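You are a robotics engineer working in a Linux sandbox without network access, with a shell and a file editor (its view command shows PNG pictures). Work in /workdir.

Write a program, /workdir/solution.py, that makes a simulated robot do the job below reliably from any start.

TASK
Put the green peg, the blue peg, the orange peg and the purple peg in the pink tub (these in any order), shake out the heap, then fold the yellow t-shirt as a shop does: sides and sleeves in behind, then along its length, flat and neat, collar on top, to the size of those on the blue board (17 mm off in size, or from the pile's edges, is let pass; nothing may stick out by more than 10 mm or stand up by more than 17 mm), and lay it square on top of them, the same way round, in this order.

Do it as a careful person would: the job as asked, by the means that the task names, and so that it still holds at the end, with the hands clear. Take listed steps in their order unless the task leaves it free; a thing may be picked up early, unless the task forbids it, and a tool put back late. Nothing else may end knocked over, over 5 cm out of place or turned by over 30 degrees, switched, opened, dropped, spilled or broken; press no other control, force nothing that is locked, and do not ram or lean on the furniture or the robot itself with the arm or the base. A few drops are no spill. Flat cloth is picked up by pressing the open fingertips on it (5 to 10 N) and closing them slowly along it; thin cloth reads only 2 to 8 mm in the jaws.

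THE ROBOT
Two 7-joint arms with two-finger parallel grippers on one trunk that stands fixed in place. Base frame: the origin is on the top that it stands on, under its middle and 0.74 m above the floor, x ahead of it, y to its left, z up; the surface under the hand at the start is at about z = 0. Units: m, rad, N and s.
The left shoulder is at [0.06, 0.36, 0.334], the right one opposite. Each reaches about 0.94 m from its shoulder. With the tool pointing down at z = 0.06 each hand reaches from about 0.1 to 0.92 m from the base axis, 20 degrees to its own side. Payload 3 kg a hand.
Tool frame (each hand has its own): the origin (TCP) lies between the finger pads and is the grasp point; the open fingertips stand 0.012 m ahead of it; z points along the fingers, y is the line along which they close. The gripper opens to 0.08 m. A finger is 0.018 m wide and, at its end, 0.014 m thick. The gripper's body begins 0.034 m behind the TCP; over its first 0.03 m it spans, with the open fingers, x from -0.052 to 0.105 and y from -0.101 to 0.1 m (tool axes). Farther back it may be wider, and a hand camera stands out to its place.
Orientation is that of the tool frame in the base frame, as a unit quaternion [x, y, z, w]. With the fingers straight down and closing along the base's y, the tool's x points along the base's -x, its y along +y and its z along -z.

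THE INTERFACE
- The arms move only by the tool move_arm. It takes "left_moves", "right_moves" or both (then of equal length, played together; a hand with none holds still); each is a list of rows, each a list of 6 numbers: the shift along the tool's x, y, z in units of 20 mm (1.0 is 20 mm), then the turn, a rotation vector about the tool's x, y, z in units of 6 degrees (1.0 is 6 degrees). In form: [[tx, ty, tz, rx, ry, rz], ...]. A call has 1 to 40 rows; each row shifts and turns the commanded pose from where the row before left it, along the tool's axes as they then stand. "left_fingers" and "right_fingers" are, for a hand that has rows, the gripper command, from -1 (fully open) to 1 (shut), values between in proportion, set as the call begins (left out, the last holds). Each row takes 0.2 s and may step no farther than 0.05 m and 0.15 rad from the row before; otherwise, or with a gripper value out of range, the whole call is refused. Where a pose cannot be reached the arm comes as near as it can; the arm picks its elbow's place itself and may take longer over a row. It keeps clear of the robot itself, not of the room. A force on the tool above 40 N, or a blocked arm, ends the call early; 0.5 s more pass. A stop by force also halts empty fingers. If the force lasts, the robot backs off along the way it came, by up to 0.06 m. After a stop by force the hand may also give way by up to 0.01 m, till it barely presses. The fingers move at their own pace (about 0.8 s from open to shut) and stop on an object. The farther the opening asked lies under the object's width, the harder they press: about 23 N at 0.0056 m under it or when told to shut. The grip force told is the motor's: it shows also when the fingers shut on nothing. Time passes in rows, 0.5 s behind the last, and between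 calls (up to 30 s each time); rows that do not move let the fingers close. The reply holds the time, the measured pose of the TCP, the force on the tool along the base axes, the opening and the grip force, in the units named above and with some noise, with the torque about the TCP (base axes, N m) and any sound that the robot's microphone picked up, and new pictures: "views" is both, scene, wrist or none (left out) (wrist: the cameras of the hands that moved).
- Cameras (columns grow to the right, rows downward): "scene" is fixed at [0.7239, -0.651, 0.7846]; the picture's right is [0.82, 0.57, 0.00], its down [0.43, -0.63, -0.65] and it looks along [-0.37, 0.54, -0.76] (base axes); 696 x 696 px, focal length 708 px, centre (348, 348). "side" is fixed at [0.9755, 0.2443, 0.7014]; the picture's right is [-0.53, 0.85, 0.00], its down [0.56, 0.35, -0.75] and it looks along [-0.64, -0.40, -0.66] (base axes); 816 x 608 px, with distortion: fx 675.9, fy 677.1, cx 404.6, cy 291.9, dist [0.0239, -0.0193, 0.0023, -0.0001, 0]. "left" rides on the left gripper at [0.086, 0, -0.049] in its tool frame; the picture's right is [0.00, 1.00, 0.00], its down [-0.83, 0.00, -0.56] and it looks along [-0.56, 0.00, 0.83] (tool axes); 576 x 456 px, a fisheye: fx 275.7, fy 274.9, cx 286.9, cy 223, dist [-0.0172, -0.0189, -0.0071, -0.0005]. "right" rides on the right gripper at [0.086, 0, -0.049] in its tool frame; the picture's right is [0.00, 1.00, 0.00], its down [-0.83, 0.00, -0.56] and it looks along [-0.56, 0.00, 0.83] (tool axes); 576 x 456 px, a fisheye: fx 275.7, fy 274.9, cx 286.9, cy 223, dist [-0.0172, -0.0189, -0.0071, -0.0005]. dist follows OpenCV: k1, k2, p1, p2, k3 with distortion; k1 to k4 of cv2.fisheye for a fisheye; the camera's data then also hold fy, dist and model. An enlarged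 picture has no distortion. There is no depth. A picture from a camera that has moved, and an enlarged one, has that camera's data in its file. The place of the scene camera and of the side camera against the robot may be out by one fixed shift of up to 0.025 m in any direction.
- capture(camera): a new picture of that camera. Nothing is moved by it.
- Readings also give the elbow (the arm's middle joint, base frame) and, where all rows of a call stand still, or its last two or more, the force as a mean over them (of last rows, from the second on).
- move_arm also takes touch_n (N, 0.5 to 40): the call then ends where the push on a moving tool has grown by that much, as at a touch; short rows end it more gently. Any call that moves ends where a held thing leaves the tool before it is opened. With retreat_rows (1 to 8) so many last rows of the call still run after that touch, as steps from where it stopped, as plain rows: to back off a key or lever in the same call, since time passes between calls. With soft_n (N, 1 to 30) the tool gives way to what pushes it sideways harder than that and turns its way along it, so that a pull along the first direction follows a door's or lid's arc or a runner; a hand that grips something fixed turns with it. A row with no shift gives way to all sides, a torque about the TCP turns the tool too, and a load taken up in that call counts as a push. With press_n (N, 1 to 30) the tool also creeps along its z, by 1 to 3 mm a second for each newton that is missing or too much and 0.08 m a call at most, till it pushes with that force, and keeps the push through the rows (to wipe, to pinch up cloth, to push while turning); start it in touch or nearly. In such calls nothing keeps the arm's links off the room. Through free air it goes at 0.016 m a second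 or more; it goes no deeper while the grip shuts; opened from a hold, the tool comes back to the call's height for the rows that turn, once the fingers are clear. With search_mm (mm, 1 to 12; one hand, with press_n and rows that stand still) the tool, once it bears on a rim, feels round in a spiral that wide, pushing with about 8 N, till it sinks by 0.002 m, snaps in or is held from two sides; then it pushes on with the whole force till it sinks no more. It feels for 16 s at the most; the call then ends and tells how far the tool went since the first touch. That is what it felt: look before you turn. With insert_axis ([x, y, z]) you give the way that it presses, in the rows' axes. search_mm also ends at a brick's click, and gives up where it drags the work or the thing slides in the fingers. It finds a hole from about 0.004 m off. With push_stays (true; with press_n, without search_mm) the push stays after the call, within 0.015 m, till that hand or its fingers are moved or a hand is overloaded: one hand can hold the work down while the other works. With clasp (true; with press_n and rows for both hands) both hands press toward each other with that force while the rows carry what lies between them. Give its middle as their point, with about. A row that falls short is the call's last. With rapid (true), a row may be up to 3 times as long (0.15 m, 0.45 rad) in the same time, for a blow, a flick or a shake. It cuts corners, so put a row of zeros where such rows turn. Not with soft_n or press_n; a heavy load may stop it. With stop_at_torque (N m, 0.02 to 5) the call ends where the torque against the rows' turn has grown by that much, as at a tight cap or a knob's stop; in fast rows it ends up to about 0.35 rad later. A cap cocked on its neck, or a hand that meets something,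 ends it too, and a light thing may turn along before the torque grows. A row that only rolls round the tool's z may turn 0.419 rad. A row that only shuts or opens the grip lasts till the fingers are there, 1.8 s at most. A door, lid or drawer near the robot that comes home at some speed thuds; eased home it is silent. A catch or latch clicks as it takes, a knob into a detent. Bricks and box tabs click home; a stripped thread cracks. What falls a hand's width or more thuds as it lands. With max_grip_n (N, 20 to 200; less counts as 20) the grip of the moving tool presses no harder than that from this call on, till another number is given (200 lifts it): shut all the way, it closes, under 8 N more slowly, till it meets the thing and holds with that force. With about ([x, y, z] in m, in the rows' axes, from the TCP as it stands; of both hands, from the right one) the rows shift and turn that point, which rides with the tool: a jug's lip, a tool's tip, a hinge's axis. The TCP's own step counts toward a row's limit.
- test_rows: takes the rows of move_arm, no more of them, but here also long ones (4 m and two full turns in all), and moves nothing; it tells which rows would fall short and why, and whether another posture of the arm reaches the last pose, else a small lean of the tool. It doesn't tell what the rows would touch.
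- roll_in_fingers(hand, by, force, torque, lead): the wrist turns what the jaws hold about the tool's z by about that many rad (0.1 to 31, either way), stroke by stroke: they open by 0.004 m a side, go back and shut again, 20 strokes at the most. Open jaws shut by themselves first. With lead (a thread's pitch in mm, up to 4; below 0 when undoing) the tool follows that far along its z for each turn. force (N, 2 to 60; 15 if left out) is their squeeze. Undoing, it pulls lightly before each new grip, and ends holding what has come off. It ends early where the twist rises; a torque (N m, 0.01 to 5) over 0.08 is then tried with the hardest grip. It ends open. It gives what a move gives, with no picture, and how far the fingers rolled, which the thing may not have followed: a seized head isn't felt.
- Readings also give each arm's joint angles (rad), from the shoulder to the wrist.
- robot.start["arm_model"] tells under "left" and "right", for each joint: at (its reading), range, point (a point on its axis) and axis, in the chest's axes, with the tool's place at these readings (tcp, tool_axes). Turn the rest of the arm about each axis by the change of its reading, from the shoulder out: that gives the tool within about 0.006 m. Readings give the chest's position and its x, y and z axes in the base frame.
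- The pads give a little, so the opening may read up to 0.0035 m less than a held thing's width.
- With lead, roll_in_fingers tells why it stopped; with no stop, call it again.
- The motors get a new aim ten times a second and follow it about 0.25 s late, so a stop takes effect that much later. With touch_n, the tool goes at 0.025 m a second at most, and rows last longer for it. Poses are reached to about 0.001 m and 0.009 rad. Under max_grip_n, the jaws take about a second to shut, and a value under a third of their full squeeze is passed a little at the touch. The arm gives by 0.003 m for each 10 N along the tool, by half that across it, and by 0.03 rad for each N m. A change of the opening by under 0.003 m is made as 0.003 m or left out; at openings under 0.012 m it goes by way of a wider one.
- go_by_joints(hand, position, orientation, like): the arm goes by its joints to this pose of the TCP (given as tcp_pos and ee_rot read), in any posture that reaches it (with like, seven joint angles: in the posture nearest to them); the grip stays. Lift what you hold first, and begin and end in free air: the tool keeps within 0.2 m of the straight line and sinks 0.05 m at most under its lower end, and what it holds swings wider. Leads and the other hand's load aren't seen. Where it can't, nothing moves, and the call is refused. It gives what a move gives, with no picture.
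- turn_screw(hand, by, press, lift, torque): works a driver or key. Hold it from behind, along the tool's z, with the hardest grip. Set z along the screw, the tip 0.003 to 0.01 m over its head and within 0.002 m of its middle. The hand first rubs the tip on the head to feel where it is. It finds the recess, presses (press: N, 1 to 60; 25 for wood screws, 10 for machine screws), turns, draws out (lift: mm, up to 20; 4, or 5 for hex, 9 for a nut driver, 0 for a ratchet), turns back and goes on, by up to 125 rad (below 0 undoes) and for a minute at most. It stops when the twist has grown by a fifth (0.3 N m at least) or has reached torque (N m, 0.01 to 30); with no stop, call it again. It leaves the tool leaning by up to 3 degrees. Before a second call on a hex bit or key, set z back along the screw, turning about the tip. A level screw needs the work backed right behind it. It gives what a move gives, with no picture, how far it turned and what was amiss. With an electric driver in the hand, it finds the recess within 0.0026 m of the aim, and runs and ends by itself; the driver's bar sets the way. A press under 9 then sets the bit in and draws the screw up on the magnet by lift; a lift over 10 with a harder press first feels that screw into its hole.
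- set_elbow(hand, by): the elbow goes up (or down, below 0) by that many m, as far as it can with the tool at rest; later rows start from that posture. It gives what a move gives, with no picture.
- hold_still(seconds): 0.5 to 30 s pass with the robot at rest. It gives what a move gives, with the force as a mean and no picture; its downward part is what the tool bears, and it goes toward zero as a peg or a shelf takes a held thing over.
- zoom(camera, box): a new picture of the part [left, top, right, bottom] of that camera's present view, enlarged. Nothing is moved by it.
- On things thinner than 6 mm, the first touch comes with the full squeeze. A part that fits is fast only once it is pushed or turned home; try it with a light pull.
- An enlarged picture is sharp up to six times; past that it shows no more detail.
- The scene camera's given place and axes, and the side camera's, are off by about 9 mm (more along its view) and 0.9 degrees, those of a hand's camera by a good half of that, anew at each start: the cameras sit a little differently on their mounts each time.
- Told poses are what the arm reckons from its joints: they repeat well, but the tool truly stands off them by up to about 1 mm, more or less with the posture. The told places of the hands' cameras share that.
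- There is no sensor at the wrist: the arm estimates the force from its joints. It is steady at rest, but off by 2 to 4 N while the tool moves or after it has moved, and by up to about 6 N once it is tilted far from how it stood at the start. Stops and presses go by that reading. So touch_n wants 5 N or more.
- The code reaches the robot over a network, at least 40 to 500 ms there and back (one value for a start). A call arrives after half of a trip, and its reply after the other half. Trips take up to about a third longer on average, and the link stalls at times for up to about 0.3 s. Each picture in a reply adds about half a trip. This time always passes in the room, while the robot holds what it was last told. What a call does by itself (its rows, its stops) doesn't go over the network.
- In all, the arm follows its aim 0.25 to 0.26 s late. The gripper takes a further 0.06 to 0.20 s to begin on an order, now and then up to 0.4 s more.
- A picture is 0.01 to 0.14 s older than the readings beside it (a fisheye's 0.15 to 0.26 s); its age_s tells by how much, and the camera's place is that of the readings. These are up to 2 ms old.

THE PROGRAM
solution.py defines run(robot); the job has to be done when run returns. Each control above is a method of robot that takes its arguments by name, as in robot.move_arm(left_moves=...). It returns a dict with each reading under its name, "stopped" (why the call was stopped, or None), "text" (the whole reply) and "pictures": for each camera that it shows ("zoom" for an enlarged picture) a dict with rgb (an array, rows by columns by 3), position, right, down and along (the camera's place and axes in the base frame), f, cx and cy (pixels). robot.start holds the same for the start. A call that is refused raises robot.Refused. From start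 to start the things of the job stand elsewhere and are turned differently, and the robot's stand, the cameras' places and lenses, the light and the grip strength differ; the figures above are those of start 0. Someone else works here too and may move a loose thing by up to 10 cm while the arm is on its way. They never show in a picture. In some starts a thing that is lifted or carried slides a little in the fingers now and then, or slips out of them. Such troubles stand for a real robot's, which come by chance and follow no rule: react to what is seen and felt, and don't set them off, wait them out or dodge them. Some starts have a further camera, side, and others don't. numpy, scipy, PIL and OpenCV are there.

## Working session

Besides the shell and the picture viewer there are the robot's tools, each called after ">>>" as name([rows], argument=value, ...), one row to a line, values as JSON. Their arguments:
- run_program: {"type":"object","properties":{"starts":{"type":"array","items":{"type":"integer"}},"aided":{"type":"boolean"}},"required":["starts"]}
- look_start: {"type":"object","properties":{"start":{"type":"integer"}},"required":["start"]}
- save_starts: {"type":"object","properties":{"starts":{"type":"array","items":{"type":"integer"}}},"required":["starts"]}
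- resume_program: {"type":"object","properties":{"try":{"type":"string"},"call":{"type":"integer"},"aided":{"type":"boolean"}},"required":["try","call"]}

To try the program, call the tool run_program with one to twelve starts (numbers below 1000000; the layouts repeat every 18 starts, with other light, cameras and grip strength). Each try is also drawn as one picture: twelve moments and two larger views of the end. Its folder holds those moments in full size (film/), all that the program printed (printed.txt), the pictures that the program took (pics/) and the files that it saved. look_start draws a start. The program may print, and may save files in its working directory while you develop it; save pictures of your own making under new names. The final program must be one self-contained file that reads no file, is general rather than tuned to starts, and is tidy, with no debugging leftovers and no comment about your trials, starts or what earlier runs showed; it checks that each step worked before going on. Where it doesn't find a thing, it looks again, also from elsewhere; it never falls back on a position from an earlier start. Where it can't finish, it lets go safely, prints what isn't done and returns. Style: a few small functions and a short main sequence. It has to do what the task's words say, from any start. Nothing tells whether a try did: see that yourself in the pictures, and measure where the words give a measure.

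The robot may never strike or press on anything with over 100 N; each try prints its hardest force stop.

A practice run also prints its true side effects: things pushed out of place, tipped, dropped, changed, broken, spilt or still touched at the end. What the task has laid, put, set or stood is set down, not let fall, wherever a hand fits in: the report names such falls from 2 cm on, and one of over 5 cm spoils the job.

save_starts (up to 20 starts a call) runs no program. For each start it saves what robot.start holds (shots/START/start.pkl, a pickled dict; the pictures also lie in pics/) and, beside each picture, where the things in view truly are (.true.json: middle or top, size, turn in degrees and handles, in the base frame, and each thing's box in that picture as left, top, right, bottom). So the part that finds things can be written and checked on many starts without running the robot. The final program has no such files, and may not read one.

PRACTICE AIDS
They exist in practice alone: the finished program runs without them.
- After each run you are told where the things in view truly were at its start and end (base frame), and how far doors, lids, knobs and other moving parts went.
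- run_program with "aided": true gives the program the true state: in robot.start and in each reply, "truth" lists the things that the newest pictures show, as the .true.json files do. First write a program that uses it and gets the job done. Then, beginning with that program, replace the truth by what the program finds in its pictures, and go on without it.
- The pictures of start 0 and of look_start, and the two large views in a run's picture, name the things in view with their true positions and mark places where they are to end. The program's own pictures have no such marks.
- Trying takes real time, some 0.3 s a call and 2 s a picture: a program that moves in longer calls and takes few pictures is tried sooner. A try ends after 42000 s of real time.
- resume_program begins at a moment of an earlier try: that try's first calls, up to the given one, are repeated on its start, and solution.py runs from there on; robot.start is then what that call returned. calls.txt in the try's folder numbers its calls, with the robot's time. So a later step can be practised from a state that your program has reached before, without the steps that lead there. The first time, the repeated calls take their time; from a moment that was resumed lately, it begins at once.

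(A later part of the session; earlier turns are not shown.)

```bash
cd /workdir; sed -n 1,270p src/p6_cloth.py
```

```text
# ---------------------------------------------------------------- seeing the shirt

class Outline:
    """The shirt as it lies, measured along an axis from collar to hem and across it to the left."""

    def __init__(self, view, middle, yaw, z=0.005):
        grid = grid_about(middle, 0.34, yaw)
        yellow = view.shows(grid, z, "yellow")
        found = blobs(opened(yellow == 1, 1), 1500)
        if not found:
            raise Trouble("the shirt isn't in sight")
        cloth = ndimage.binary_fill_holes(closed(found[0], 3))
        rim = cv2.dilate(np.pad(cloth, 2).astype("u1"), disc(2)) > 0
        self.whole = not np.isnan(np.pad(yellow, 2, constant_values=np.nan)[rim]).any()
        self.front_up = (opened(view.shows(grid, z, "blue", "board") == 1, 1) & cloth).sum() * CELL ** 2 > 0.001
        self.points = grid[cloth]
        self.middle = self.points.mean(0)
        self.turn_to(yaw)

    def turn_to(self, yaw):
        self.yaw, self.axes = yaw, heading(np.array([yaw, yaw + 90]))
        self.along, self.across = self.axes @ self.points.T

    def place(self, along, across):
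        return np.array([along, across]) @ self.axes

    def ends(self, across, width=0.012):
        """Where the cloth begins and ends along the axis, on a line beside it."""
        band = self.along[abs(self.across - across) < width / 2]
        if len(band) == 0:
            raise Trouble("the shirt isn't as it was laid")
        return np.array([band.min(), band.max()])

    def sides(self, first, last):
        """The right and left edges at each centimetre between two distances from the hem."""
        hem = np.percentile(self.along, 99.5)
        bands = [self.across[abs(hem - self.along - station) < 0.003] for station in np.arange(first, last, 0.01)]
        if min(map(len, bands)) == 0:
            raise Trouble("the shirt isn't as it was laid")
        return np.array([[band.min(), band.max()] for band in bands])

    def square_up(self, first, last, weights=(0.5, 0.5)):
        """Turn the axis along the side edges between two distances from the hem; gives the edges."""
        for _ in range(2):
            edge = self.sides(first, last) @ weights
            self.turn_to(self.yaw - np.degrees(np.arctan(np.polyfit(np.arange(len(edge)) * 0.01, edge, 1)[0])))
        return np.median(self.sides(first, last), 0)

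    def hem(self, yaw):
        """The right and left corners of a square end that faces about toward yaw, or None."""
        for _ in range(3):
            right, left = (self.points[np.argmax(self.points @ heading(yaw + turn))] for turn in (-45, 45))
            span, yaw = norm(left - right), bearing(left - right) - 90
        along, across = heading(np.array([yaw, yaw + 90])) @ (self.points - (left + right) / 2).T
        end = (along > -0.07) & (along < -0.01)
        filled = (end & (abs(across) < span / 2 - 0.01)).sum() * CELL ** 2 / (0.06 * (span - 0.02))
        square = filled > 0.9 and along.max() < 0.025 and abs(across[end]).max() < span / 2 + 0.03
        return (right, left) if square and 0.14 < span < 0.345 else None

    def tip(self, yaw, radius=0.035):
        """The middle of the cloth round its farthest point in a direction."""
        farthest = self.points[np.argmax(self.points @ heading(yaw))]
        return self.points[norm(self.points - farthest) < radius].mean(0)

    def long_axis(self):
        """The bearing of the shirt's long axis, toward the left arm."""
        yaw = bearing(np.linalg.eigh(np.cov(self.points.T))[1][:, 1])
        return near(yaw, bearing(SHOULDER["left"][:2] - self.middle) + 10)


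def see_shirt(work, middle, yaw):
    """The shirt's outline from right over it; looks all over the table if it isn't near the middle given."""
    for _ in range(4):
        try:
            shirt = Outline(work.look(middle), middle, yaw)
            if shirt.whole and norm(shirt.middle - middle) < 0.12:
                return shirt
            middle = shirt.middle
        except Trouble:
            middle = shirt_place(work.survey(SURVEY[2::-1]))
    raise Trouble("the shirt isn't in full view")


def see_pile(work):
    work.pile = Pile([work.look(work.pile.middle, 0.2, 0.42)], work.pile)
    work.table.set_pile(work.pile)
    return work.pile


def shirt_place(views):
    found = blobs(covered(views, TABLE, 0.02, "yellow"), 1000)
    if not found:
        raise Trouble("the shirt isn't in sight")
    return TABLE[found[0]].mean(0)


# ---------------------------------------------------------------- handling cloth

PINCH_Z = 0.0125
PINCH = {1: (2, 0.04, 20)}
ALL_LAYERS, WITH_SIDES = 0.0029, 0.0045  # the least opening on the shirt's front and back, and with its sides under them


def check_hold(arms, hands):
    if not all(arms.holds(hand) and arms.opening(hand) < 0.03 for hand in hands):
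        raise Trouble("the cloth isn't in the fingers")


def pinching(point, yaw, pitch=0.0, roll=0.0):
    """Waypoints over a point of the cloth and on it."""
    return [pose_at(point, z, yaw, pitch, roll) for z in (0.1, PINCH_Z)]


def tip_rise(pose):
    """How much higher a pitched hand must be for its fingertips to go no deeper than an upright one's."""
    return heading(abs(pose[4])) @ [0.012, 0.009] - 0.012


def nip(arms, poses, gap, thickness):
    """Press the open fingertips on the cloth and shut them; again, wider and harder, if layers are missed."""
    for hand, pose in poses.items():
        stiffer = np.interp(norm(pose[:2] - SHOULDER[hand][:2]), [0.3, 0.5], [0.001, 0])
        pose[2] += tip_rise(pose) + stiffer
    arms.follow({hand: [raised(pose, pose[2] + rise) for rise in (0.03, 0.012, 0.005, 0.002, 0)] for hand, pose in poses.items()})
    arms.shut(poses, max_grip_n=25)
    for more in (1, 2):
        thin = {hand: pose for hand, pose in poses.items() if arms.opening(hand) < thickness}
        if thin:
            arms.follow({hand: [pose] * 4 + [raised(pose, pose[2] - 0.001 * more)]
                         for hand, pose in thin.items()}, opening=gap + 0.008 * more)
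            arms.shut(thin, max_grip_n=25)
    check_hold(arms, poses)


def pinch(work, plans, gap, thickness=0.0006):
    """Pinch the cloth as the first fit plan begins; gives the rest of its ways."""
    ways = work.approach(plans, gap)
    nip(work.arms, {hand: way[1].copy() for hand, way in ways.items()}, gap, thickness)
    return part(ways, 2)


def leaning(yaw, toward, lean):
    """Yaw, pitch and roll of a hand whose body leans toward a bearing."""
    return np.r_[yaw, lean * heading(yaw - toward)]


def laying(end, travel, drop, yaw, z, lean=25.0, stroke=0.045):
    """Waypoints that lay cloth which hangs by drop so that the fingers finish at end, stroke it, and rise."""
    way = [pose_at(end - heading(travel) * (h - z), h, yaw) for h in np.linspace(drop, 0.06, 3 if drop > 0.2 else 2)]
    beyond, tilt = end + stroke * heading(travel), leaning(yaw, travel, lean)
    return way + [pose_at(end, z, *tilt), pose_at(beyond, z, *tilt), pose_at(beyond, 0.12, yaw)]


def lay_down(arms, ways, opening=0.016, step=0.04):
    """Follow the ways to the third last waypoint, open there, and stroke the held edge flat on the way out."""
    arms.follow(part(ways, 0, -2), step)
    arms.follow({hand: [way[-3]] * 2 + [*np.linspace(way[-3], way[-2], 5), way[-2] + [0, 0, 0.03, 0, 0, 0], way[-1]]
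                 for hand, way in ways.items()}, opening=opening)


def shake(arms, yaw):
    """Flick what hangs between the hands to and fro."""
    offsets = [np.r_[out * heading(yaw), up, 0, 0, 0] for out, up in
               ((0.055, 0.045), (-0.045, 0), (0.055, 0.045), (-0.045, 0), (0.035, 0.04), (0, 0), (0, 0))]
    arms.play({hand: arms.pose(hand) + offsets for hand in HANDS}, rapid=True)
    check_hold(arms, HANDS)


# ---------------------------------------------------------------- shaking out

Site = namedtuple("Site", "hem yaw middle")
# A t-shirt's rough outline, from the middle of its hem, and where the hands will work on it.
SHIRT = np.array([[along, side * across] for side in (1, -1) for along, across in
                  [(0, 0), (0, 0.08), (0, 0.156), (-0.06, 0.156), (-0.12, 0.156), (-0.18, 0.156), (-0.27, 0.2),
                   (-0.33, 0.2), (-0.39, 0.125), (-0.44, 0.055), (-0.15, 0.06), (-0.3, 0.08)]])
STANCES = [((-0.44, 0.14, 0.5), (-0.44, -0.14, 0.5)), ((0, 0.14, 0.02), (0, -0.14, 0.02)),
           ((0, 0.09, 0.02), (-0.395, 0.09, 0.02)), ((0, -0.09, 0.02), (-0.395, -0.09, 0.02))]


def choose_site(table):
    """The place with the most room for the flat shirt, in reach of both hands."""
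    hems, best = TABLE[::3, ::3][table.room[::3, ::3] > 0.01], []
    for yaw in range(-10, 91, 5):
        axes = heading(np.array([yaw, yaw + 90]))
        score = table.read(table.room, hems[:, None] + SHIRT @ axes).min(1).clip(None, 0.06)
        top = np.argsort(-score)[:400]
        for stance in STANCES:
            poses = {hand: np.c_[hems[top] + place[:2] @ axes, np.tile([place[2], 0, 0, 0], (len(top), 1))]
                     for hand, place in zip(HANDS, np.array(stance))}
            for hand, pose in poses.items():
                pose[:, 3] = bearing(pose[:, :2] - SHOULDER[hand][:2]) + WRIST_MIDDLE[hand]
                score[top] = np.min([score[top], reach_margin(hand, pose) + 0.03, norm(pose[:, :2]) - 0.15], 0)
            score[top] = np.minimum(score[top], arms_apart(poses) + 0.03)
        best.append((score[top].max(), yaw, hems[top[score[top].argmax()]]))
    _, yaw, hem = max(best, key=lambda entry: entry[0])
    return Site(hem, yaw, hem - 0.22 * heading(yaw))


def pull_out(work, heap, site):
    """Draw the heap's end toward the left hand; gives where the heap's middle then lies."""
    yaw = heap.long_axis()
    tip, tail = heap.tip(yaw), heap.tip(yaw + 180)
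    ends = grid_about(tip, 0.3, cell=0.01).reshape(-1, 2)
    ends = ends[(abs(norm(ends - tip) - 0.24) < 0.02) & (norm(ends - tail) > min(0.35, norm(tip - tail) + 0.2))]
    score = [norm(ends) - 0.2, *(work.table.read(work.table.room, tip + (ends - tip) * share) - 0.05 for share in (0.5, 0.75, 1))]
    for hand in HANDS:
        out = norm(ends - SHOULDER[hand][:2])
        score += [0.76 - out, out - 0.27]
    end = ends[np.argmax(np.min(score, 0))]
    drawn = yaw + wrap(bearing(end - heap.middle) - yaw)
    way = [*pinching(tip, yaw), pose_at(tip, 0.06, yaw), pose_at((tip + end) / 2, 0.12, (yaw + drawn) / 2),
           *laying(end, drawn, 0.06, drawn, 0.024, 0, 0.03)[1:]]
    lay_down(work.arms, pinch(work, either_hand(work.table, way, PINCH), 0.05), 0.04)
    return (end + tail) / 2


def two_ends(shirt):
    """For each hand, the end of the shirt on its side."""
    return {hand: shirt.tip(shirt.long_axis() + 90 - 90 * side) for hand, side in SIDES.items()}


def spread(work, drawn, site):
    """Lift the shirt by its two ends, stretch it, shake it, and lay it down toward the robot."""
    arms, ways, (along, across) = work.arms, {}, heading(np.array([site.yaw, site.yaw + 90]))
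    start, yaw = site.yaw + 90 + wrap(drawn.long_axis() - site.yaw - 90), site.yaw + 90
    for (hand, side), tip in zip(SIDES.items(), two_ends(drawn).values()):
        held = site.hem - 0.13 * along + side * 0.165 * across
        ways[hand] = [*pinching(tip, start), pose_at(tip, 0.2, start),
                      pose_at(0.7 * tip + 0.3 * held, 0.42, 0.7 * start + 0.3 * yaw), pose_at(held, 0.42 - 0.015 * side, yaw),
                      *(pose_at(site.hem + out * along + side * wide * across, z, yaw) for out, wide, z in
                        ((0, 0.23, 0.33 - 0.015 * side), (-0.17, 0.21, 0.17), (-0.33, 0.17, 0.04), (-0.33, 0.17, 0.04), (-0.33, 0.17, 0.13)))]
    ways = pinch(work, fitted(work.table, ways, PINCH), 0.05)
    arms.follow(part(ways, 0, 3))
    check_hold(arms, HANDS)
    arms.follow({hand: [way[2] + np.r_[SIDES[hand] * 0.05 * across, 0, 0, 0, 0]] for hand, way in ways.items()})
    arms.follow({hand: [way[2] + np.r_[SIDES[hand] * 0.085 * across, 0, 0, 0, 0]] for hand, way in ways.items()}, step=0.01, touch_n=5)
    span = (arms.pose("left") - arms.pose("right"))[:2] @ across - 0.015
    for hand, way in ways.items():
        out = SIDES[hand] * (way[2:, :2] - site.hem) @ across
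        way[2:, :2] += np.outer(SIDES[hand] * (np.minimum(np.r_[span, out[1:]], span / 2) - out), across)
    arms.follow(part(ways, 2, 3))
    shake(arms, site.yaw)
    lay_down(arms, part(ways, 3), 0.05)
    return site.middle + 0.03 * along


def lay_flat(work, shirt, site):
    """Lift the shirt by its hem's corners, shake it, and lay it out with the collar toward the robot."""
    arms, ways, grips = work.arms, {}, {}
    right, left = shirt.hem(site.yaw)
    shirt.turn_to(site.yaw + wrap(bearing(left - right) - 90 - site.yaw))
    for (hand, side), corner in zip(SIDES.items(), (left, right)):
        across = corner @ shirt.axes[1] - side * 0.016
        grips[hand] = shirt.place(shirt.ends(across)[1] - 0.005, across)
    span, along = norm(grips["left"] - grips["right"]) - 0.003, heading(site.yaw)
    for hand, side in SIDES.items():
        end = site.hem + side * heading(site.yaw + 90) * span / 2 - 0.026 * along
        ways[hand] = [*pinching(grips[hand], shirt.yaw + 90), pose_at(grips[hand] - 0.12 * shirt.axes[0], 0.25, shirt.yaw + 90),
                      pose_at(end - 0.3 * along, 0.5, site.yaw + 90), *laying(end, site.yaw, 0.47, site.yaw + 90, 0.023)]
    ways = pinch(work, fitted(work.table, ways, PINCH), 0.045)
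    arms.follow(part(ways, 0, 2))
    shake(arms, site.yaw)
    lay_down(arms, part(ways, 2))
    return site.middle


# ---------------------------------------------------------------- folding
```

```bash
cd /workdir; sed -n 270,505p src/p6_cloth.py; cat dev/log.py; cat dev/sl.sh; cat dev/mk.sh
```

```text
def side_plans(table, shirt, side, at_hem, at_shoulder, beyond):
    """Plans that lift the shirt on a line along it, so that its side hangs, and lay it back with the side underneath.

    The line is laid a little beyond where it lay, which draws the body taut."""
    grips = {"left": shirt.place(shirt.ends(at_hem)[1] - 0.014, at_hem),
             "right": shirt.place(shirt.ends(at_shoulder)[0] + 0.02, at_shoulder)}
    out = side * shirt.axes[1]
    return fitted(table, {hand: [*pinching(grip, shirt.yaw), pose_at(grip - 0.015 * out, 0.06, shirt.yaw),
                                 *laying(grip + beyond * out, shirt.yaw + 90 * side, 0.16, shirt.yaw, 0.026)]
                          for hand, grip in grips.items()}, PINCH)


def fold_first_side(work, shirt, site):
    """Fold the side that has more room, and draw the shirt that way if the other side needs it."""
    middle, half, options = shirt.square_up(0.03, 0.2).mean(), work.pile.size[1] / 2 - 0.018, []
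    for shift, side in itertools.product((0, 0.015, 0.03), (1, -1)):
        first = side_plans(work.table, shirt, side, middle + side * (half - 0.006), middle + side * half, 0.014 + shift)
        moved = copy.copy(shirt)
        moved.points = shirt.points + side * (shift + 0.015) * shirt.axes[1]
        moved.turn_to(shirt.yaw)
        line = middle + side * (shift + 0.008 - half)
        options.append((max(first[0].lack, side_plans(work.table, moved, -side, line, line, 0)[0].lack), first))
        if options[-1][0] < 0.002:
            break
    lay_down(work.arms, pinch(work, min(options, key=lambda option: round(option[0], 3))[1], 0.05, ALL_LAYERS))
    return shirt.middle


def fold_second_side(work, shirt, site):
    """Fold the side whose sleeve still shows, to the width of the pile."""
    body, chest = np.median(shirt.sides(0.03, 0.2), 0), shirt.sides(0.27, 0.35)
    side = 1 if chest[:, 1].max() - body[1] > body[0] - chest[:, 0].min() else -1
    done = (1 - side) // 2
    shirt.square_up(0.01, 0.39, np.eye(2)[done])
    at_hem, at_shoulder = (np.median(shirt.sides(first, first + 0.06)[:, done]) for first in (0.02, 0.33))
    width = work.pile.size[1] - 0.018
    plans = side_plans(work.table, shirt, side, at_hem + side * (width - 0.004), at_shoulder + side * width, 0)
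    lay_down(work.arms, pinch(work, plans, 0.05, ALL_LAYERS))
    return shirt.middle


# Where the fingertips go along the pile and how high over it, and the share of the hands' twist that is left there.
LAY = [(-0.095, 0.245, 1), (-0.095, 0.205, 1), (-0.0507, 0.155, 1), (-0.0063, 0.105, 0.6), (0.037, 0.055, 0.3),
       (0.076, 0.021, 0), (0.116, 0.021, 0), (0.116, 0.11, 0)]
STACK = {1: ((2, 0.06), (1, 0.03), (20, 0.03)), 4: ((0.3, 2), (0.03, 0.2), (0.3, 20)), 6: (0.2, (0.03, 0.2), 0.05),
         **dict.fromkeys(range(7, 12), (0.2, (0.3, 0.1), 0.04)), 12: (0.2, (0.2, 0.1), 0.04), 13: (0.2, (0.1, 0.05), 0.04)}
INSETS = [0.029, -0.052]  # how far to the left of the strip's right and left edges the hands pinch
DIPS = [-90] * 6 + [27] * 5 + [24, 10, 3, -5, -90, -90]


def stack_way(hand, strip, pile, grip, across, lean, twist, roll=0):
    """One hand's waypoints: it pinches the strip in its turn, twists outward, and lays it so far across the pile."""
    side, hang, aside = SIDES[hand], lean + twist, grip - 0.23 * strip.axes[1]
    start = {"left": [(grip, 0.1, lean), (grip, PINCH_Z, lean), *[(grip, 0.022, 10)] * 3, (grip, 0.06, 10)],
             "right": [*[(aside, 0.16, lean)] * 3, (grip, 0.1, lean), (grip, PINCH_Z, lean), (grip, 0.06, lean + 7)]}[hand]
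    poses = [pose_at(point, z, strip.yaw - 90 * side, -tilt) for point, z, tilt in [*start, (grip, 0.2, hang)]]
    # The unlike grips turn the cloth a little to the left, so the hands draw it taut and lay it turned to the right.
    yaw, (out, behind) = strip.yaw + wrap(pile.yaw - strip.yaw) - 4.5, {"left": (0.022, 0), "right": (0.007, 0.005)}[hand]
    tips = [pose_at(grip + out * strip.axes[1], pile.top + LAY[0][1], strip.yaw - 90 * side, -hang, -side * roll / 2)]
    for along, z, share in LAY:
        place = pile.middle + [along - behind * (1 - share), across + out] @ heading(np.array([yaw, yaw + 90]))
        tilt = share * np.array([twist, roll]) + (1 - share) * np.array([18, 25])
        tips.append(pose_at(place, pile.top + z, yaw - 90 * side, -lean - tilt[0], -side * tilt[1]))
    tips = np.array([tips[0], np.mean(tips[:2], 0), *tips[1:]])
    tips[:, :3] -= rotation(tips).apply([0, 0, 1]) * [0.02, 0.02, 0.012]
    return [*poses, *tips]


def stack_plans(table, strip, pile):
    """Plans that lift the strip on the line of its last fold and lay it on the pile, the hem's half underneath.

    The sides stay tucked in only if each hand twists outward after its pinch. Over the pile the left hand has to lean
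    inward, away from its arm's base, so it pinches first and leaning farther in still."""
    strip.square_up(0.03, 0.38)
    line = np.percentile(strip.along, 0.02) + pile.size[0] - 0.002
    from_hem = np.percentile(strip.along, 99.5) - line
    right, left = np.median(strip.sides(from_hem - 0.02, from_hem + 0.02), 0) + INSETS
    middle = np.median(strip.sides(from_hem, from_hem + 0.17).mean(1))
    choices = [{"left": stack_way("left", strip, pile, strip.place(line, left), left - middle, -45, 35, roll),
                "right": stack_way("right", strip, pile, strip.place(line, right), right - middle, lean, twist)}
               for roll, (lean, twist) in itertools.product((30, -30), ((24, 36), (42, 32)))]
    for folded in (0.203, 0.215, FOLDED):
        plans = [plan for ways in choices for plan in fitted(table, ways, STACK, spare=0.002, folded=folded, dips=DIPS)]
        yield from sorted(plans, key=lambda plan: (plan.lack > 0.008, plan.cost + abs(plan.ways["right"][4, 4])))[:2]


def shove(work, goal):
    """Push the board by its edge, along the axis that points nearest to a place for the pile.

    The fingertips graze the table and lean only a little, or they would wedge on the edge."""
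    arms, pile = work.arms, work.pile
    hand, quarter = min(HANDS, key=lambda hand: norm(pile.middle - SHOULDER[hand][:2])), pile.quarter(goal - pile.middle)
    travel = pile.yaw + 90 * quarter
    ahead = heading(travel)
    touch, far = pile.middle - (work.pushed_from.size[quarter % 2] / 2 + 0.028) * ahead, (goal - pile.middle) @ ahead
    way = [unwound(hand, pose_at(touch + out * ahead, z, travel + 180, 20))
           for out, z in ((-0.025, 0.13), (-0.025, 0.03), (-0.025, 0.017), (-0.012, 0.0148), (far, 0.0152))]
    work.go({hand: way[0]}, opening=0.08)
    arms.follow({hand: way[1:2]})
    with suppress(Trouble):
        arms.play(interpolate({hand: [arms.pose(hand), *way[2:]]}, 0.012))
    pile.middle = pile.middle + max((arms.pose(hand)[:2] - touch) @ ahead, 0) * ahead
    back = arms.pose(hand) - np.r_[0.025 * ahead, 0, 0, 0, 0]
    arms.play(interpolate({hand: [arms.pose(hand), back, raised(back, 0.1)]}, 0.025))
    work.table.set_pile(pile)


def push_pile(work, goal):
    for _ in range(3):
        shove(work, goal)
        if norm(see_pile(work).middle - goal) < 0.02:
            return
    raise Trouble("the board doesn't go where it is pushed")


def put_pile_back(work):
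    if work.pushed_from:
        if norm(see_pile(work).middle - work.pushed_from.middle) > 0.015:
            push_pile(work, work.pushed_from.middle)
        work.pushed_from = None


def stack(work, strip, site):
    """Fold the strip along its length onto the pile; a board that is out of reach is pushed nearer first."""
    arms, pile, gap = work.arms, see_pile(work), 0.055
    if norm(pile.in_reach() - pile.middle) > 0.015:
        work.pushed_from = copy.copy(pile)
        push_pile(work, pile.in_reach())
    plans = itertools.islice(stack_plans(work.table, strip, work.pile), work.shortfalls % 4, None)
    ways = work.approach(plans, gap, 0.008)
    nip(arms, {"left": ways["left"][1].copy()}, gap, WITH_SIDES)
    ways["left"][3] = ways["left"][4]
    arms.follow(part(ways, 2, 4))
    nip(arms, {"right": ways["right"][4].copy()}, gap, WITH_SIDES)
    arms.follow(part(ways, 5, 7), step=0.025)
    arms.carry(part(ways, 7, 10))
    check_hold(arms, HANDS)
    lay_down(arms, part(ways, 10), 0.02, 0.025)
    return work.pile.middle


def pat_plans(table, pile, leftmost):
    """Plans that dab the shirt's folded end and its middle, from its right edge so far to the left."""
    spots = np.array(list(itertools.product((-0.005, 0.045), np.linspace(-0.066, leftmost, 4))))
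    dabs = [pose_at(pile.middle + spot, pile.top + rise, pile.yaw + 90)
            for spot in spots @ heading(np.array([pile.yaw, pile.yaw + 90])) for rise in (0.06, 0.018, 0.018, 0.06)]
    way = [raised(dabs[0], TRAVEL_Z), *dabs, raised(dabs[-1], TRAVEL_Z)]
    return either_hand(table, way, {index: (0.2, 0.05, 2) for index, pose in enumerate(way) if pose[2] < pile.top + 0.02})


def pat(work):
    """Press the shirt on the pile flat with the open fingertips, as far to the left as there is room."""
    arms, pile = work.arms, work.pile
    work.table.add(inside(TABLE, pile.middle, pile.size, pile.yaw), pile.top + 0.01)
    plans = [plan for leftmost in (0.066, 0.055, 0.044) for plan in pat_plans(work.table, pile, leftmost)]
    plans = iter(sorted(plans, key=lambda plan: plan.cost > 20))
    for _ in range(2):
        (hand, way), = work.approach(plans, 0.08).items()
        with suppress(OutOfReach):
            return arms.follow({hand: [raised(pose, pose[2] + tip_rise(pose)) for pose in way[1:]]}, step=0.03)
        arms.rise(hand, TRAVEL_Z)
    raise Trouble("the shirt isn't pressed flat")


ROUNDS = 12


def next_step(shirt, site):
    """What the shirt needs next, going by how it lies."""
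    hem = shirt.hem(site.yaw)
    if hem and shirt.front_up and abs(wrap(bearing(hem[1] - hem[0]) - 90 - site.yaw)) < 25:
        length, width = np.ptp(shirt.along), np.ptp(shirt.square_up(0.03, 0.17))
        for shortest, narrowest, widest, step in ((0.415, 0.29, 0.34, fold_first_side), (0.415, 0.215, 0.28, fold_second_side),
                                                  (0.415, 0.15, 0.215, stack)):
            if 0 < length - shortest < 0.075 and narrowest < width <= widest:
                return step
    if hem and norm(hem[1] - hem[0]) > 0.265:
        return lay_flat
    ends = two_ends(shirt)
    in_reach = all(norm(end - SHOULDER[hand][:2]) < 0.82 for hand, end in ends.items())
    return spread if in_reach and norm(ends["left"] - ends["right"]) > 0.27 else pull_out


def faults(work):
    """What is amiss with the shirt as it lies on the pile."""
    pile = work.pile
    shirt = Outline(work.look(pile.middle, 0.2, 0.42), pile.middle, pile.yaw, pile.top + 0.016)
    edges = np.percentile([shirt.along, shirt.across], [0.02, 99.98], 1) - shirt.axes @ pile.middle
    size, off = abs(edges[1] - edges[0] - pile.size).max(), abs(edges - np.outer([-0.5, 0.5], pile.size)).max()
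    return [text for text, amiss in ((f"the shirt is {1000 * size:.0f} mm off the size of the others", size > 0.017),
                                     (f"the shirt lies {1000 * off:.0f} mm off the pile's edges", off > 0.017),
                                     ("the shirt's front isn't on top", not shirt.front_up)) if amiss]


def fold_shirt(work, views):
    """Look at the shirt and do what it needs next, till it is on the pile."""
    work.pile = Pile(views)
    work.arms.table = Table(views, work.pile)
    site, middle = choose_site(work.table), shirt_place(views)
    see_pile(work)
    for _ in range(ROUNDS):
        try:
            shirt = see_shirt(work, middle, site.yaw)
            if norm(shirt.middle - work.pile.middle) < 0.04:
                return
            step = next_step(shirt, site)
            middle, work.shortfalls = step(work, shirt, site), 0
            if step is stack:
                return
        except Trouble as trouble:
            print(f"Looking again: {trouble}.")
            work.shortfalls += isinstance(trouble, OutOfReach)
            work.let_go()
            put_pile_back(work)
    raise Trouble("the shirt isn't folded and on the pile")


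def run(robot):
    work, undone = Work(robot), []
    try:
        views, left_out = put_pegs_away(work)
        undone += [f"the {colour} peg isn't in the tub" for colour in left_out]
        fold_shirt(work, views)
        pat(work)
        undone += faults(work)
    except (Trouble, robot.Refused) as trouble:
        undone.append(f"the job was broken off: {trouble}")
        work.let_go()
    try:
        put_pile_back(work)
        work.go({})
    except (Trouble, robot.Refused) as trouble:
        undone.append(f"the table isn't left in order: {trouble}")
        work.let_go()
    print("Not done: " + "; ".join(undone) + "." if undone else "Done.")


# ---- dev: logging
import os, sys, time, pickle, traceback
START = int(os.getcwd().split('start')[-1]) if 'start' in os.getcwd() else 0
LOG = open('log.txt', 'w'); T0 = time.time(); DEV = dict(n=0, shots=True)
def log(*a): print(*a, file=LOG, flush=True)
def stack_names(): return '/'.join([f.name for f in traceback.extract_stack() if f.filename == __file__ or 'solution' in f.filename][2:-2][-4:])
def shirt_truth(r):
    for t in r.get('truth') or []:
        if t['name'] == 'yellow t-shirt': return {k: v for k, v in t.items() if k not in ('name', 'box')}
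def names_now(): return [f.name for f in traceback.extract_stack()]
class Spy:
    def __init__(s, robot): s.r, s.start, s.Refused = robot, robot.start, robot.Refused
    def __getattr__(s, name):
        def call(**k):
            DEV['n'] += 1; where = stack_names()
            if time.time() - T0 > DEV.get("limit", 7800) or DEV['n'] > 320: raise TimeoutError('watchdog')
            if DEV['shots'] and name == 'move_arm' and k.get('views') == 'none' and (('max_grip_n' in k or len(k.get('left_moves', [])) > 8) and 'stack' in names_now() and 'go' not in names_now() or DEV.pop('snap', 0)): k['views'] = 'both'
            try: r = getattr(s.r, name)(**k)
            except s.Refused as e: log(DEV['n'], name, where, 'REFUSED', e); raise
            line = f"{DEV['n']} {name} {where} t={r.get('time')} real={time.time() - T0:.0f} {r.get('stopped') or ''}"
            for h in HANDS:
                if h + '_moves' in k and name == 'move_arm':
                    e = (Rotation.from_quat(r[h + '_ee_rot']) * DOWN.inv()).as_euler('ZYX', degrees=True).round().astype(int).tolist()
                    line += f" | {h[0]}{len(k.get(h + '_moves', []))} {r[h + '_tcp_pos']} {e} F{r[h + '_force']} g{r[h + '_finger_gap']} {r[h + '_grip_force']} el{np.round(r[h + '_joint angles'], 1).tolist()}"
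                if name == 'go_by_joints' and h == k['hand']: line += f" {h} {r[h + '_tcp_pos']} {r[h + '_joint angles']}"
            log(line)
            extra = [l for l in r.get('text', '').split('\n') if l and l.split(':')[0].split('_')[-1] not in ('time', 'pos', 'rot', 'force', 'torque', 'gap', 'joint angles', 'elbow', 'chest position', 'chest axes', 'mean force') and 'joints allow' not in l]
            if extra: log('      ', extra)
            for t in r.get('truth') or []:
                if t['name'].startswith('folded') and t['centre'][2] > 0.03: DEV['pile'] = (t['centre'], t['yaw'])
                if 'centre' in t and 'yellow t' not in t['name']:
                    was = DEV.setdefault('at', {}).setdefault(t['name'], t['centre'])
                    if norm(np.subtract(was, t['centre'])) > 0.003: log('      MOVED', t['name'], was, t['centre'], t.get('yaw'), t.get('tilt')); DEV['at'][t['name']] = t['centre']
            if r.get('pictures') and shirt_truth(r) and 'peg' not in where and 'survey' not in where:
                DEV['truth'] = shirt_truth(r); log('      SHIRT', DEV['truth'])
            return r
        return call
_look = Work.look
def look_saved(s, middle, *a, **k):
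    v = _look(s, middle, *a, **k); t = DEV.get('truth') or {}
    pickle.dump((v.picture, v.hand, v.tool.as_quat(), s.eyes.error, s.eyes.table_colour, middle, t), open(f"look{DEV['n']:03d}.pkl", 'wb'))
    return v
Work.look = look_saved
_app = Work.approach
def plan_logged(s, plans, opening, *a):
    seen = []; t = time.process_time()
    def gen():
        for p in plans: seen.append(p); yield p
    W = _app(s, gen(), opening, *a); p = [p for p in seen if p.ways is W][0]
    log('   PLAN #%d lack %.3f cost %.0f cpu %.1f' % (len(seen), p.lack, p.cost, time.process_time() - t))
    for h in W: log('      ', h, [[*q[:3].round(3).tolist(), *q[3:].round().astype(int).tolist()] for q in W[h]])
    return W
Work.approach = plan_logged
_next = next_step
def next_step(shirt, site, *a):
    step = _next(shirt, site, *a); log('   NEXT', step.__name__, 'yaw %.1f len %.3f' % (shirt.yaw, np.ptp(shirt.along)), 'middle', shirt.middle.round(3), 'front', shirt.front_up, site); return step
_pile = Pile.__init__
def pile_logged(s, *a):
    _pile(s, *a); log('   PILE', s.middle.round(4), s.size.round(4), round(float(s.yaw), 1), 'TRUE', DEV.get('pile'))
Pile.__init__ = pile_logged
_lay = lay_down
_run = run
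def run(robot):
    globals().update(VARIANTS.get(START, {}))
    try: (MAIN or _run)(Spy(robot))
    except Exception as e:
        log(traceback.format_exc()); print('STOP', DEV['n'], repr(e), [f.name for f in traceback.extract_tb(e.__traceback__)][2:])
    print('calls', DEV['n'], 'real %.0f' % (time.time() - T0))
MAIN = None; VARIANTS = {}
#!/bin/bash
# sl.sh run [from-pattern] : compact log
f=/workdir/runs/$1/log.txt; l=$(grep -n "${2:-.}" $f | head -1 | cut -d: -f1)
tail -n +$l $f | grep -v "it has an f\|every row\| zoom " | sed 's/ el\[[^]]*\]//g; s/move_arm //; s/, 0\./,./g; s/\[0\./[./g; s/, -0\./,-./g; s/ real=[0-9]*//; s/\/play//; s/, /,/g' | awk '!(/SHIRT/ && $0==prev){print} /SHIRT/{prev=$0}'
#!/bin/bash
# mk.sh [dev files...] : build solution.py
cd /workdir; cat src/p[0-9]_*.py > solution.py; for f in "$@"; do cat dev/$f.py >> solution.py; done; python3 -m py_compile solution.py && wc -l solution.py
```

```bash
cd /workdir/dev; for s in 396 428; do echo == $s; bash sl.sh 036_start$s "NEXT stack" | cut -c1-420 | head -50; ls ../runs/036_start$s/pics | tail -30 | tr '\n' ' '; done
```

```text
== 396
   NEXT stack yaw 47.7 len 0.453 middle [ 0.385 -0.024] front True Site(hem=array([.563,.108]),yaw=45,middle=array([ 0.40743651,-.04756349]))
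92 look/go/travel t=257.4  | l11 [.2999,.6599,.3205] [0,0,0] F[-0.6,.9,-1.7] g0.0163 0.0 | r11 [.3483,.2303,.3424] [-18,22,0] F[-0.4,.2,2.1] g0.0156 0.1
   PILE [.2619 0.2586] [.228 0.188] 43.3 TRUE None
94 ready/go/travel t=267.0  | l30 [.362,-.0041,.1011] [-42,45,0] F[2.2,.3,-2.0] g0.0552 0.0 | r30 [.594,-.2151,.1619] [138,-24,0] F[-1.5,-.2,2.2] g0.0547 0.0
95 test_rows plan_logged/approach/ready/shortfall t=None 
   PLAN #1 lack 0.000 cost 12 cpu 2.1
       left [[.361,-.004,.1,-42,45,0],[.361,-.004,.012,-42,44,0],[.361,-.004,.022,-42,-21,0],[.361,-.004,.022,-42,-25,0],[.361,-.004,.022,-42,-28,0],[.361,-.004,.06,-42,-23,0],[.361,-.004,.2,-42,7,0],[.35,.013,.308,-42,10,-15],[.257,.129,.308,-47,10,-23],[.164,.244,.307,-64,10,-37],[.164,.244,.267,-64,9,-38],[.199,.272,.217,-52,10,-36],[.234,.298,.167,-51,16,-29],[.269,.323,.117,-51,15,-27],[.3,.346,.083,-47,15,-29],
       right [[.593,-.215,.16,138,-24,0],[.593,-.215,.16,138,-24,0],[.593,-.215,.16,138,-24,0],[.423,-.06,.1,138,-24,0],[.423,-.06,.012,138,-24,0],[.423,-.06,.06,138,-30,0],[.423,-.06,.2,138,-60,0],[.43,-.067,.303,138,-60,0],[.329,.041,.303,133,-60,0],[.227,.15,.303,129,-60,0],[.227,.15,.263,129,-60,0],[.262,.177,.213,129,-60,0],[.297,.207,.164,128,-54,9],[.33,.237,.115,128,-54,15],[.36,.263,.081,125,-52,20],[.391,.2
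96 stack/nip/follow t=268.9  | l6 [.3624,-.0046,.0195] [-42,44,0] F[.8,4.2,11.7] g0.0552 0.1
97 stack/nip/shut t=272.6  | l3 [.363,-.0051,.0196] [-42,43,0] F[1.3,3.0,11.4] g0.0077 25.2
98 fold_shirt/stack/follow t=276.5  | l13 [.3586,-.0035,.0216] [-43,-28,0] F[-1.9,2.2,10.0] g0.0072 23.4 | r13 [.4214,-.0602,.1] [138,-24,0] F[1.1,-.4,2.0] g0.0547 0.1
99 stack/nip/follow t=278.5  | r6 [.4239,-.06,.0189] [138,-24,0] F[-3.8,-.7,14.7] g0.0547 0.0
100 stack/nip/shut t=281.7  | r3 [.4249,-.0604,.0188] [138,-23,0] F[-0.8,-.7,11.5] g0.0072 24.7
101 fold_shirt/stack/follow t=284.1  | l8 [.3606,-.0027,.1958] [-42,6,0] F[-0.1,1.8,-.4] g0.0072 23.5 | r8 [.4224,-.0606,.1975] [137,-60,0] F[-0.6,.6,2.3] g0.0072 23.9
102 test_rows fold_shirt/stack/carry/shortfall t=None 
103 stack/carry/follow t=288.2  | l17 [.1646,.2426,.3082] [-64,10,-37] F[2.1,-3.5,-.6] g0.0067 21.7 | r17 [.2257,.152,.3031] [129,-60,0] F[-3.7,4.8,1.8] g0.007 23.4
104 stack/lay_down/follow t=291.8  | l14 [.2989,.3467,.0821] [-48,15,-29] F[-1.0,-.7,.2] g0.0067 22.3 | r14 [.3622,.2612,.0813] [125,-52,20] F[-0.7,1.8,3.8] g0.007 23.5
105 stack/lay_down/follow t=294.6  | l10 [.3317,.3716,.1723] [-47,14,-28] F[-0.4,1.6,-.8] g0.0197 0.1 | r10 [.3914,.2876,.1694] [126,-51,19] F[-0.5,1.2,2.9] g0.0199 0.0
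106 ready/go/travel t=299.9  | l13 [.3016,.6607,.3189] [0,0,0] F[.9,.4,-.5] g0.0794 0.0 | r13 [.3034,.2075,.1504] [133,0,0] F[.4,-.2,.9] g0.0799 0.1
107 test_rows plan_logged/approach/ready/shortfall t=None 
       ['right hand would fall short: row 14,32 (row 14: the arm would meet the other arm; short by 0.022 m and 0.017 rad; no clear posture reaches the last pose from here; it does with the tool turned by [.192,.175,.0] rad about the base axes)']
108 ready/go/travel t=301.6  | l5 [.3006,.6594,.32] [0,0,0] F[-0.1,.2,-.9] g0.0794 0.0 | r5 [.3035,.2073,.1503] [133,0,0] F[.4,-.1,.8] g0.0799 0.0
109 test_rows plan_logged/approach/ready/shortfall t=None 
       ['right hand would fall short: row 14 (row 14: the arm would meet the other arm; short by 0.03 m and 0.0 rad; no clear posture reaches the last pose from here; it does with the tool turned by [.192,.175,.0] rad about the base axes)']
110 ready/go/travel t=303.3  | l5 [.2994,.6604,.3195] [0,0,0] F[.0,.4,-.3] g0.0794 0.1 | r5 [.304,.2068,.1493] [134,0,0] F[-0.1,-.4,1.5] g0.0799 0.1
111 test_rows plan_logged/approach/ready/shortfall t=None 
       ['right hand would fall short: row 14 (row 14: the arm would meet the other arm; short by 0.012 m and 0.0 rad; another posture of the arm reaches the last pose)']
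112 ready/go/travel t=309.0  | l25 [.2994,.6605,.3195] [0,0,0] F[.2,.2,-.7] g0.0794 0.1 | r25 [.3037,.2071,.1499] [-45,5,-1] F[-0.7,.0,.8] g0.0799 0.1
113 test_rows plan_logged/approach/ready/shortfall t=None 
       ['right hand would fall short: row 15,16,17,18,22,32,36,37,38,39,40 (row 15: the arm would meet the other arm; short by 0.009 m and 0.052 rad; no clear posture reaches the last pose from here; it does with the tool turned by [-0.017,.262,.035] rad about the base axes)']
114 ready/go/travel t=314.3  | l23 [.3057,.2074,.148] [-46,9,0] F[.3,2.2,-1.0] g0.0794 0.1 | r23 [.3822,-.5796,.3201] [15,0,0] F[-0.3,-.2,1.2] g0.0799 0.1
115 test_rows plan_logged/approach/ready/shortfall t=None 
   PLAN #5 lack 0.000 cost 183 cpu 0.1
       left [[.303,.207,.15,-47,9,0],[.303,.207,.112,-46,10,0],[.303,.207,.07,-47,8,0],[.303,.207,.07,-47,8,0],[.303,.207,.112,-46,10,1],[.273,.239,.112,-46,21,-1],[.273,.239,.07,-47,20,0],[.273,.239,.07,-47,20,0],[.273,.239,.112,-45,22,3],[.243,.271,.112,-45,32,0],[.243,.271,.07,-46,31,0],[.243,.271,.07,-46,31,0],[.243,.271,.112,-41,34,3],[.213,.303,.112,-35,44,-3],[.213,.303,.07,-28,40,0],[.213,.303,.07,-28,40,0],[
116 pat/follow t=323.6  | l40 [.3395,.2418,.0915] [-46,5,0] F[-1.0,.2,-2.5] g0.0794 0.1
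117 pat/follow t=329.0  | l24 [.2508,.3371,.1534] [-46,40,-3] F[-1.2,2.8,-1.6] g0.0794 0.2
118 look/go/travel t=334.2  | l23 [.2984,.6589,.3224] [0,0,1] F[-0.6,-1.1,-1.8] g0.0794 0.0 | r23 [.3461,.2306,.3444] [-18,22,0] F[-0.6,-1.0,2.4] g0.0799 0.1
120 go/travel t=339.7  | l23 [.3003,.6595,.3208] [0,0,0] F[-0.6,.4,-1.4] g0.0794 0.1 | r23 [.3762,-.5804,.3202] [15,0,0] F[.5,1.0,1.1] g0.0799 0.0
125_scene.json 125_scene.png 127_right.json 127_right.png 127_scene.json 127_scene.png 130_left.json 130_left.png 130_right.json 130_right.png 130_scene.json 130_scene.png 131_left.json 131_left.png 131_right.json 131_right.png 131_scene.json 131_scene.png 132_left.json 132_left.png 132_right.json 132_right.png 132_scene.json 132_scene.png 146_left.json 146_left.png 146_right.json 146_right.png 148_zoom.json 148_zoom.png == 428
   NEXT stack yaw 30.8 len 0.457 middle [ 0.381 -0.084] front True Site(hem=array([.554,.054]),yaw=40,middle=array([ 0.38547022,-.08741327]))
97 look/go/travel t=274.9  | l12 [.3002,.6609,.3195] [0,0,0] F[-0.5,-.5,-1.6] g0.0157 0.1 | r12 [.2386,.2494,.3416] [48,22,0] F[3.0,.0,.6] g0.016 0.0
       ['stops so far: 1,the hardest at 47 N']
   PILE [.1781 0.183 ] [.228 0.188] 42.5 TRUE None
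99 ready/go/travel t=284.5  | l23 [.3591,-.0569,.0988] [-57,45,0] F[-0.5,.5,-.3] g0.0546 0.0 | r23 [.5314,-.3209,.1597] [123,-24,0] F[-0.3,.2,1.6] g0.0549 0.0
       ['stops so far: 1,the hardest at 47 N']
100 test_rows plan_logged/approach/ready/shortfall t=None 
   PLAN #1 lack 0.000 cost 40 cpu 3.8
       left [[.359,-.057,.1,-57,45,0],[.359,-.057,.012,-57,44,0],[.359,-.057,.022,-57,-21,0],[.359,-.057,.022,-57,-25,0],[.359,-.057,.022,-57,-27,0],[.359,-.057,.06,-57,-22,0],[.359,-.057,.2,-57,7,0],[.353,-.039,.308,-57,10,-15],[.216,.066,.308,-55,10,-22],[.079,.172,.307,-53,10,-21],[.079,.172,.267,-60,17,-13],[.114,.199,.217,-73,22,-21],[.15,.225,.167,-60,28,-38],[.184,.25,.117,-52,20,-40],[.216,.272,.083,-48,17,-3
       right [[.53,-.322,.16,123,-24,0],[.53,-.322,.16,123,-24,0],[.53,-.322,.16,123,-24,0],[.405,-.129,.1,123,-24,0],[.405,-.129,.012,123,-24,0],[.405,-.129,.06,123,-30,0],[.405,-.129,.2,123,-60,0],[.411,-.138,.303,123,-60,0],[.276,-.031,.303,125,-60,0],[.142,.075,.303,128,-61,-4],[.142,.075,.263,128,-62,-7],[.176,.103,.213,127,-76,-22],[.212,.132,.164,125,-68,-15],[.246,.161,.115,126,-66,3],[.276,.187,.081,122,-57,
101 stack/nip/follow t=286.3  | l6 [.3597,-.0586,.0187] [-57,44,0] F[-0.9,1.1,8.2] g0.0546 0.7
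       ['stops so far: 1,the hardest at 47 N']
102 stack/nip/shut t=289.5  | l3 [.3607,-.0595,.0189] [-57,43,0] F[-0.3,.9,7.2] g0.0067 26.3
       ['stops so far: 1,the hardest at 47 N']
103 fold_shirt/stack/follow t=293.2  | l13 [.3569,-.056,.0213] [-57,-27,0] F[-1.1,.3,6.6] g0.0067 26.1 | r13 [.405,-.1288,.1011] [123,-24,0] F[.7,.0,.8] g0.0549 0.1
       ['stops so far: 1,the hardest at 47 N']
104 stack/nip/follow t=295.1  | r6 [.4066,-.1291,.0191] [123,-24,0] F[-2.3,1.6,15.1] g0.0549 0.1
       ['stops so far: 1,the hardest at 47 N']
105 stack/nip/shut t=298.3  | r3 [.4074,-.1289,.0193] [123,-23,0] F[-0.2,-.9,13.1] g0.0067 23.5
       ['stops so far: 1,the hardest at 47 N']
106 fold_shirt/stack/follow t=300.8  | l8 [.3585,-.0571,.198] [-57,7,0] F[-1.5,.7,-.9] g0.0067 25.8 | r8 [.4045,-.1296,.1961] [123,-60,0] F[-0.4,.1,-.7] g0.0067 23.1
       ['stops so far: 1,the hardest at 47 N']
107 test_rows fold_shirt/stack/carry/shortfall t=None 
108 stack/carry/follow t=305.9  | l19 [.0778,.1703,.3058] [-52,10,-21] F[3.0,-2.6,1.0] g0.0064 25.4 | r19 [.1414,.0778,.303] [127,-61,-3] F[-2.2,1.7,.6] g0.0067 22.6
       ['stops so far: 1,the hardest at 47 N']
109 stack/lay_down/follow t=309.7  | l16 [.2149,.2725,.083] [-48,17,-32] F[1.0,1.0,2.0] g0.0064 24.8 | r16 [.2776,.1866,.0805] [123,-57,16] F[-0.3,-1.3,1.5] g0.0067 21.8
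       ['stops so far: 1,the hardest at 47 N']
110 stack/lay_down/follow t=312.4  | l10 [.2463,.297,.1723] [-48,14,-30] F[.6,-.5,-.2] g0.0204 0.0 | r10 [.3072,.2109,.1699] [125,-50,21] F[.4,-1.4,.2] g0.0196 0.0
       ['stops so far: 1,the hardest at 47 N']
111 ready/go/travel t=317.6  | l13 [.3015,.6599,.3174] [0,0,0] F[-0.5,-.6,-1.8] g0.0801 0.0 | r13 [.2191,.1318,.1496] [132,0,0] F[.9,.4,1.6] g0.0798 0.1
       ['stops so far: 1,the hardest at 47 N']
112 test_rows plan_logged/approach/ready/shortfall t=None 
       ['right hand would fall short: row 36 (row 36: the arm would meet the other arm; short by 0.02 m and 0.0 rad; no clear posture reaches the last pose from here; it does with the tool turned by [.175,-.192,-.035] rad about the base axes)']
113 ready/go/travel t=319.3  | l5 [.3004,.66,.3198] [0,0,0] F[-0.1,-.1,-1.8] g0.0801 0.1 | r5 [.2192,.1313,.1495] [133,0,0] F[.6,1.0,1.7] g0.0798 0.1
       ['stops so far: 1,the hardest at 47 N']
114 test_rows plan_logged/approach/ready/shortfall t=None 
       ['right hand would fall short: row 32,36 (row 32: the arm would meet the other arm; short by 0.006 m and 0.0 rad; no clear posture reaches the last pose from here; it does with the tool turned by [.175,-.192,-.017] rad about the base axes)']
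115 ready/go/travel t=320.9  | l5 [.3,.66,.321] [0,0,0] F[-0.1,.0,-1.9] g0.0801 0.0 | r5 [.2189,.1304,.1504] [133,0,0] F[-0.1,.3,1.4] g0.0798 0.1
       ['stops so far: 1,the hardest at 47 N']
116 test_rows plan_logged/approach/ready/shortfall t=None 
       ['right hand would fall short: row 13,33 (row 13: the arm would meet the other arm; short by 0.016 m and 0.035 rad; no clear posture reaches the last pose from here; it does with the tool turned by [.175,-.192,-.07] rad about the base axes)']
117 ready/go/travel t=326.9  | l27 [.2994,.6596,.3208] [0,0,0] F[.0,.3,-1.9] g0.0801 0.0 | r27 [.2185,.1304,.1504] [-44,7,-3] F[1.2,-.2,.2] g0.0798 0.0
       ['stops so far: 1,the hardest at 47 N']
118 test_rows plan_logged/approach/ready/shortfall t=None 
   PLAN #6 lack 0.000 cost 118 cpu 0.1
       right [[.219,.131,.15,-43,7,-3],[.219,.131,.112,-43,6,-2],[.219,.131,.07,-43,5,0],[.219,.131,.07,-43,5,0],[.219,.131,.112,-43,6,-2],[.192,.161,.112,-41,8,-2],[.192,.161,.07,-41,7,0],[.192,.161,.07,-41,7,0],[.192,.161,.112,-43,9,-3],[.165,.19,.112,-43,13,-3],[.165,.19,.07,-43,14,0],[.165,.19,.07,-43,14,0],[.165,.19,.112,-45,16,1],[.137,.22,.112,-42,23,4],[.137,.22,.07,-44,36,0],[.137,.22,.07,-44,36,0],[.137,.22
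119 pat/follow t=335.6  | r40 [.2285,.1949,.1133] [-42,8,-1] F[.9,-.8,.4] g0.0798 0.0
       ['stops so far: 1,the hardest at 47 N']
120 pat/follow t=341.3  | r26 [.1744,.2533,.1525] [-50,29,1] F[.9,-.7,.8] g0.0798 0.0
       ['stops so far: 1,the hardest at 47 N']
153_left.json 153_left.png 153_right.json 153_right.png 155_left.json 155_left.png 155_right.json 155_right.png 157_left.json 157_left.png 157_right.json 157_right.png 159_left.json 159_left.png 159_right.json 159_right.png 161_left.json 161_left.png 161_right.json 161_right.png 164_left.json 164_left.png 164_right.json 164_right.png 168_left.json 168_left.png 168_right.json 168_right.png 169_zoom.json 169_zoom.png 
```

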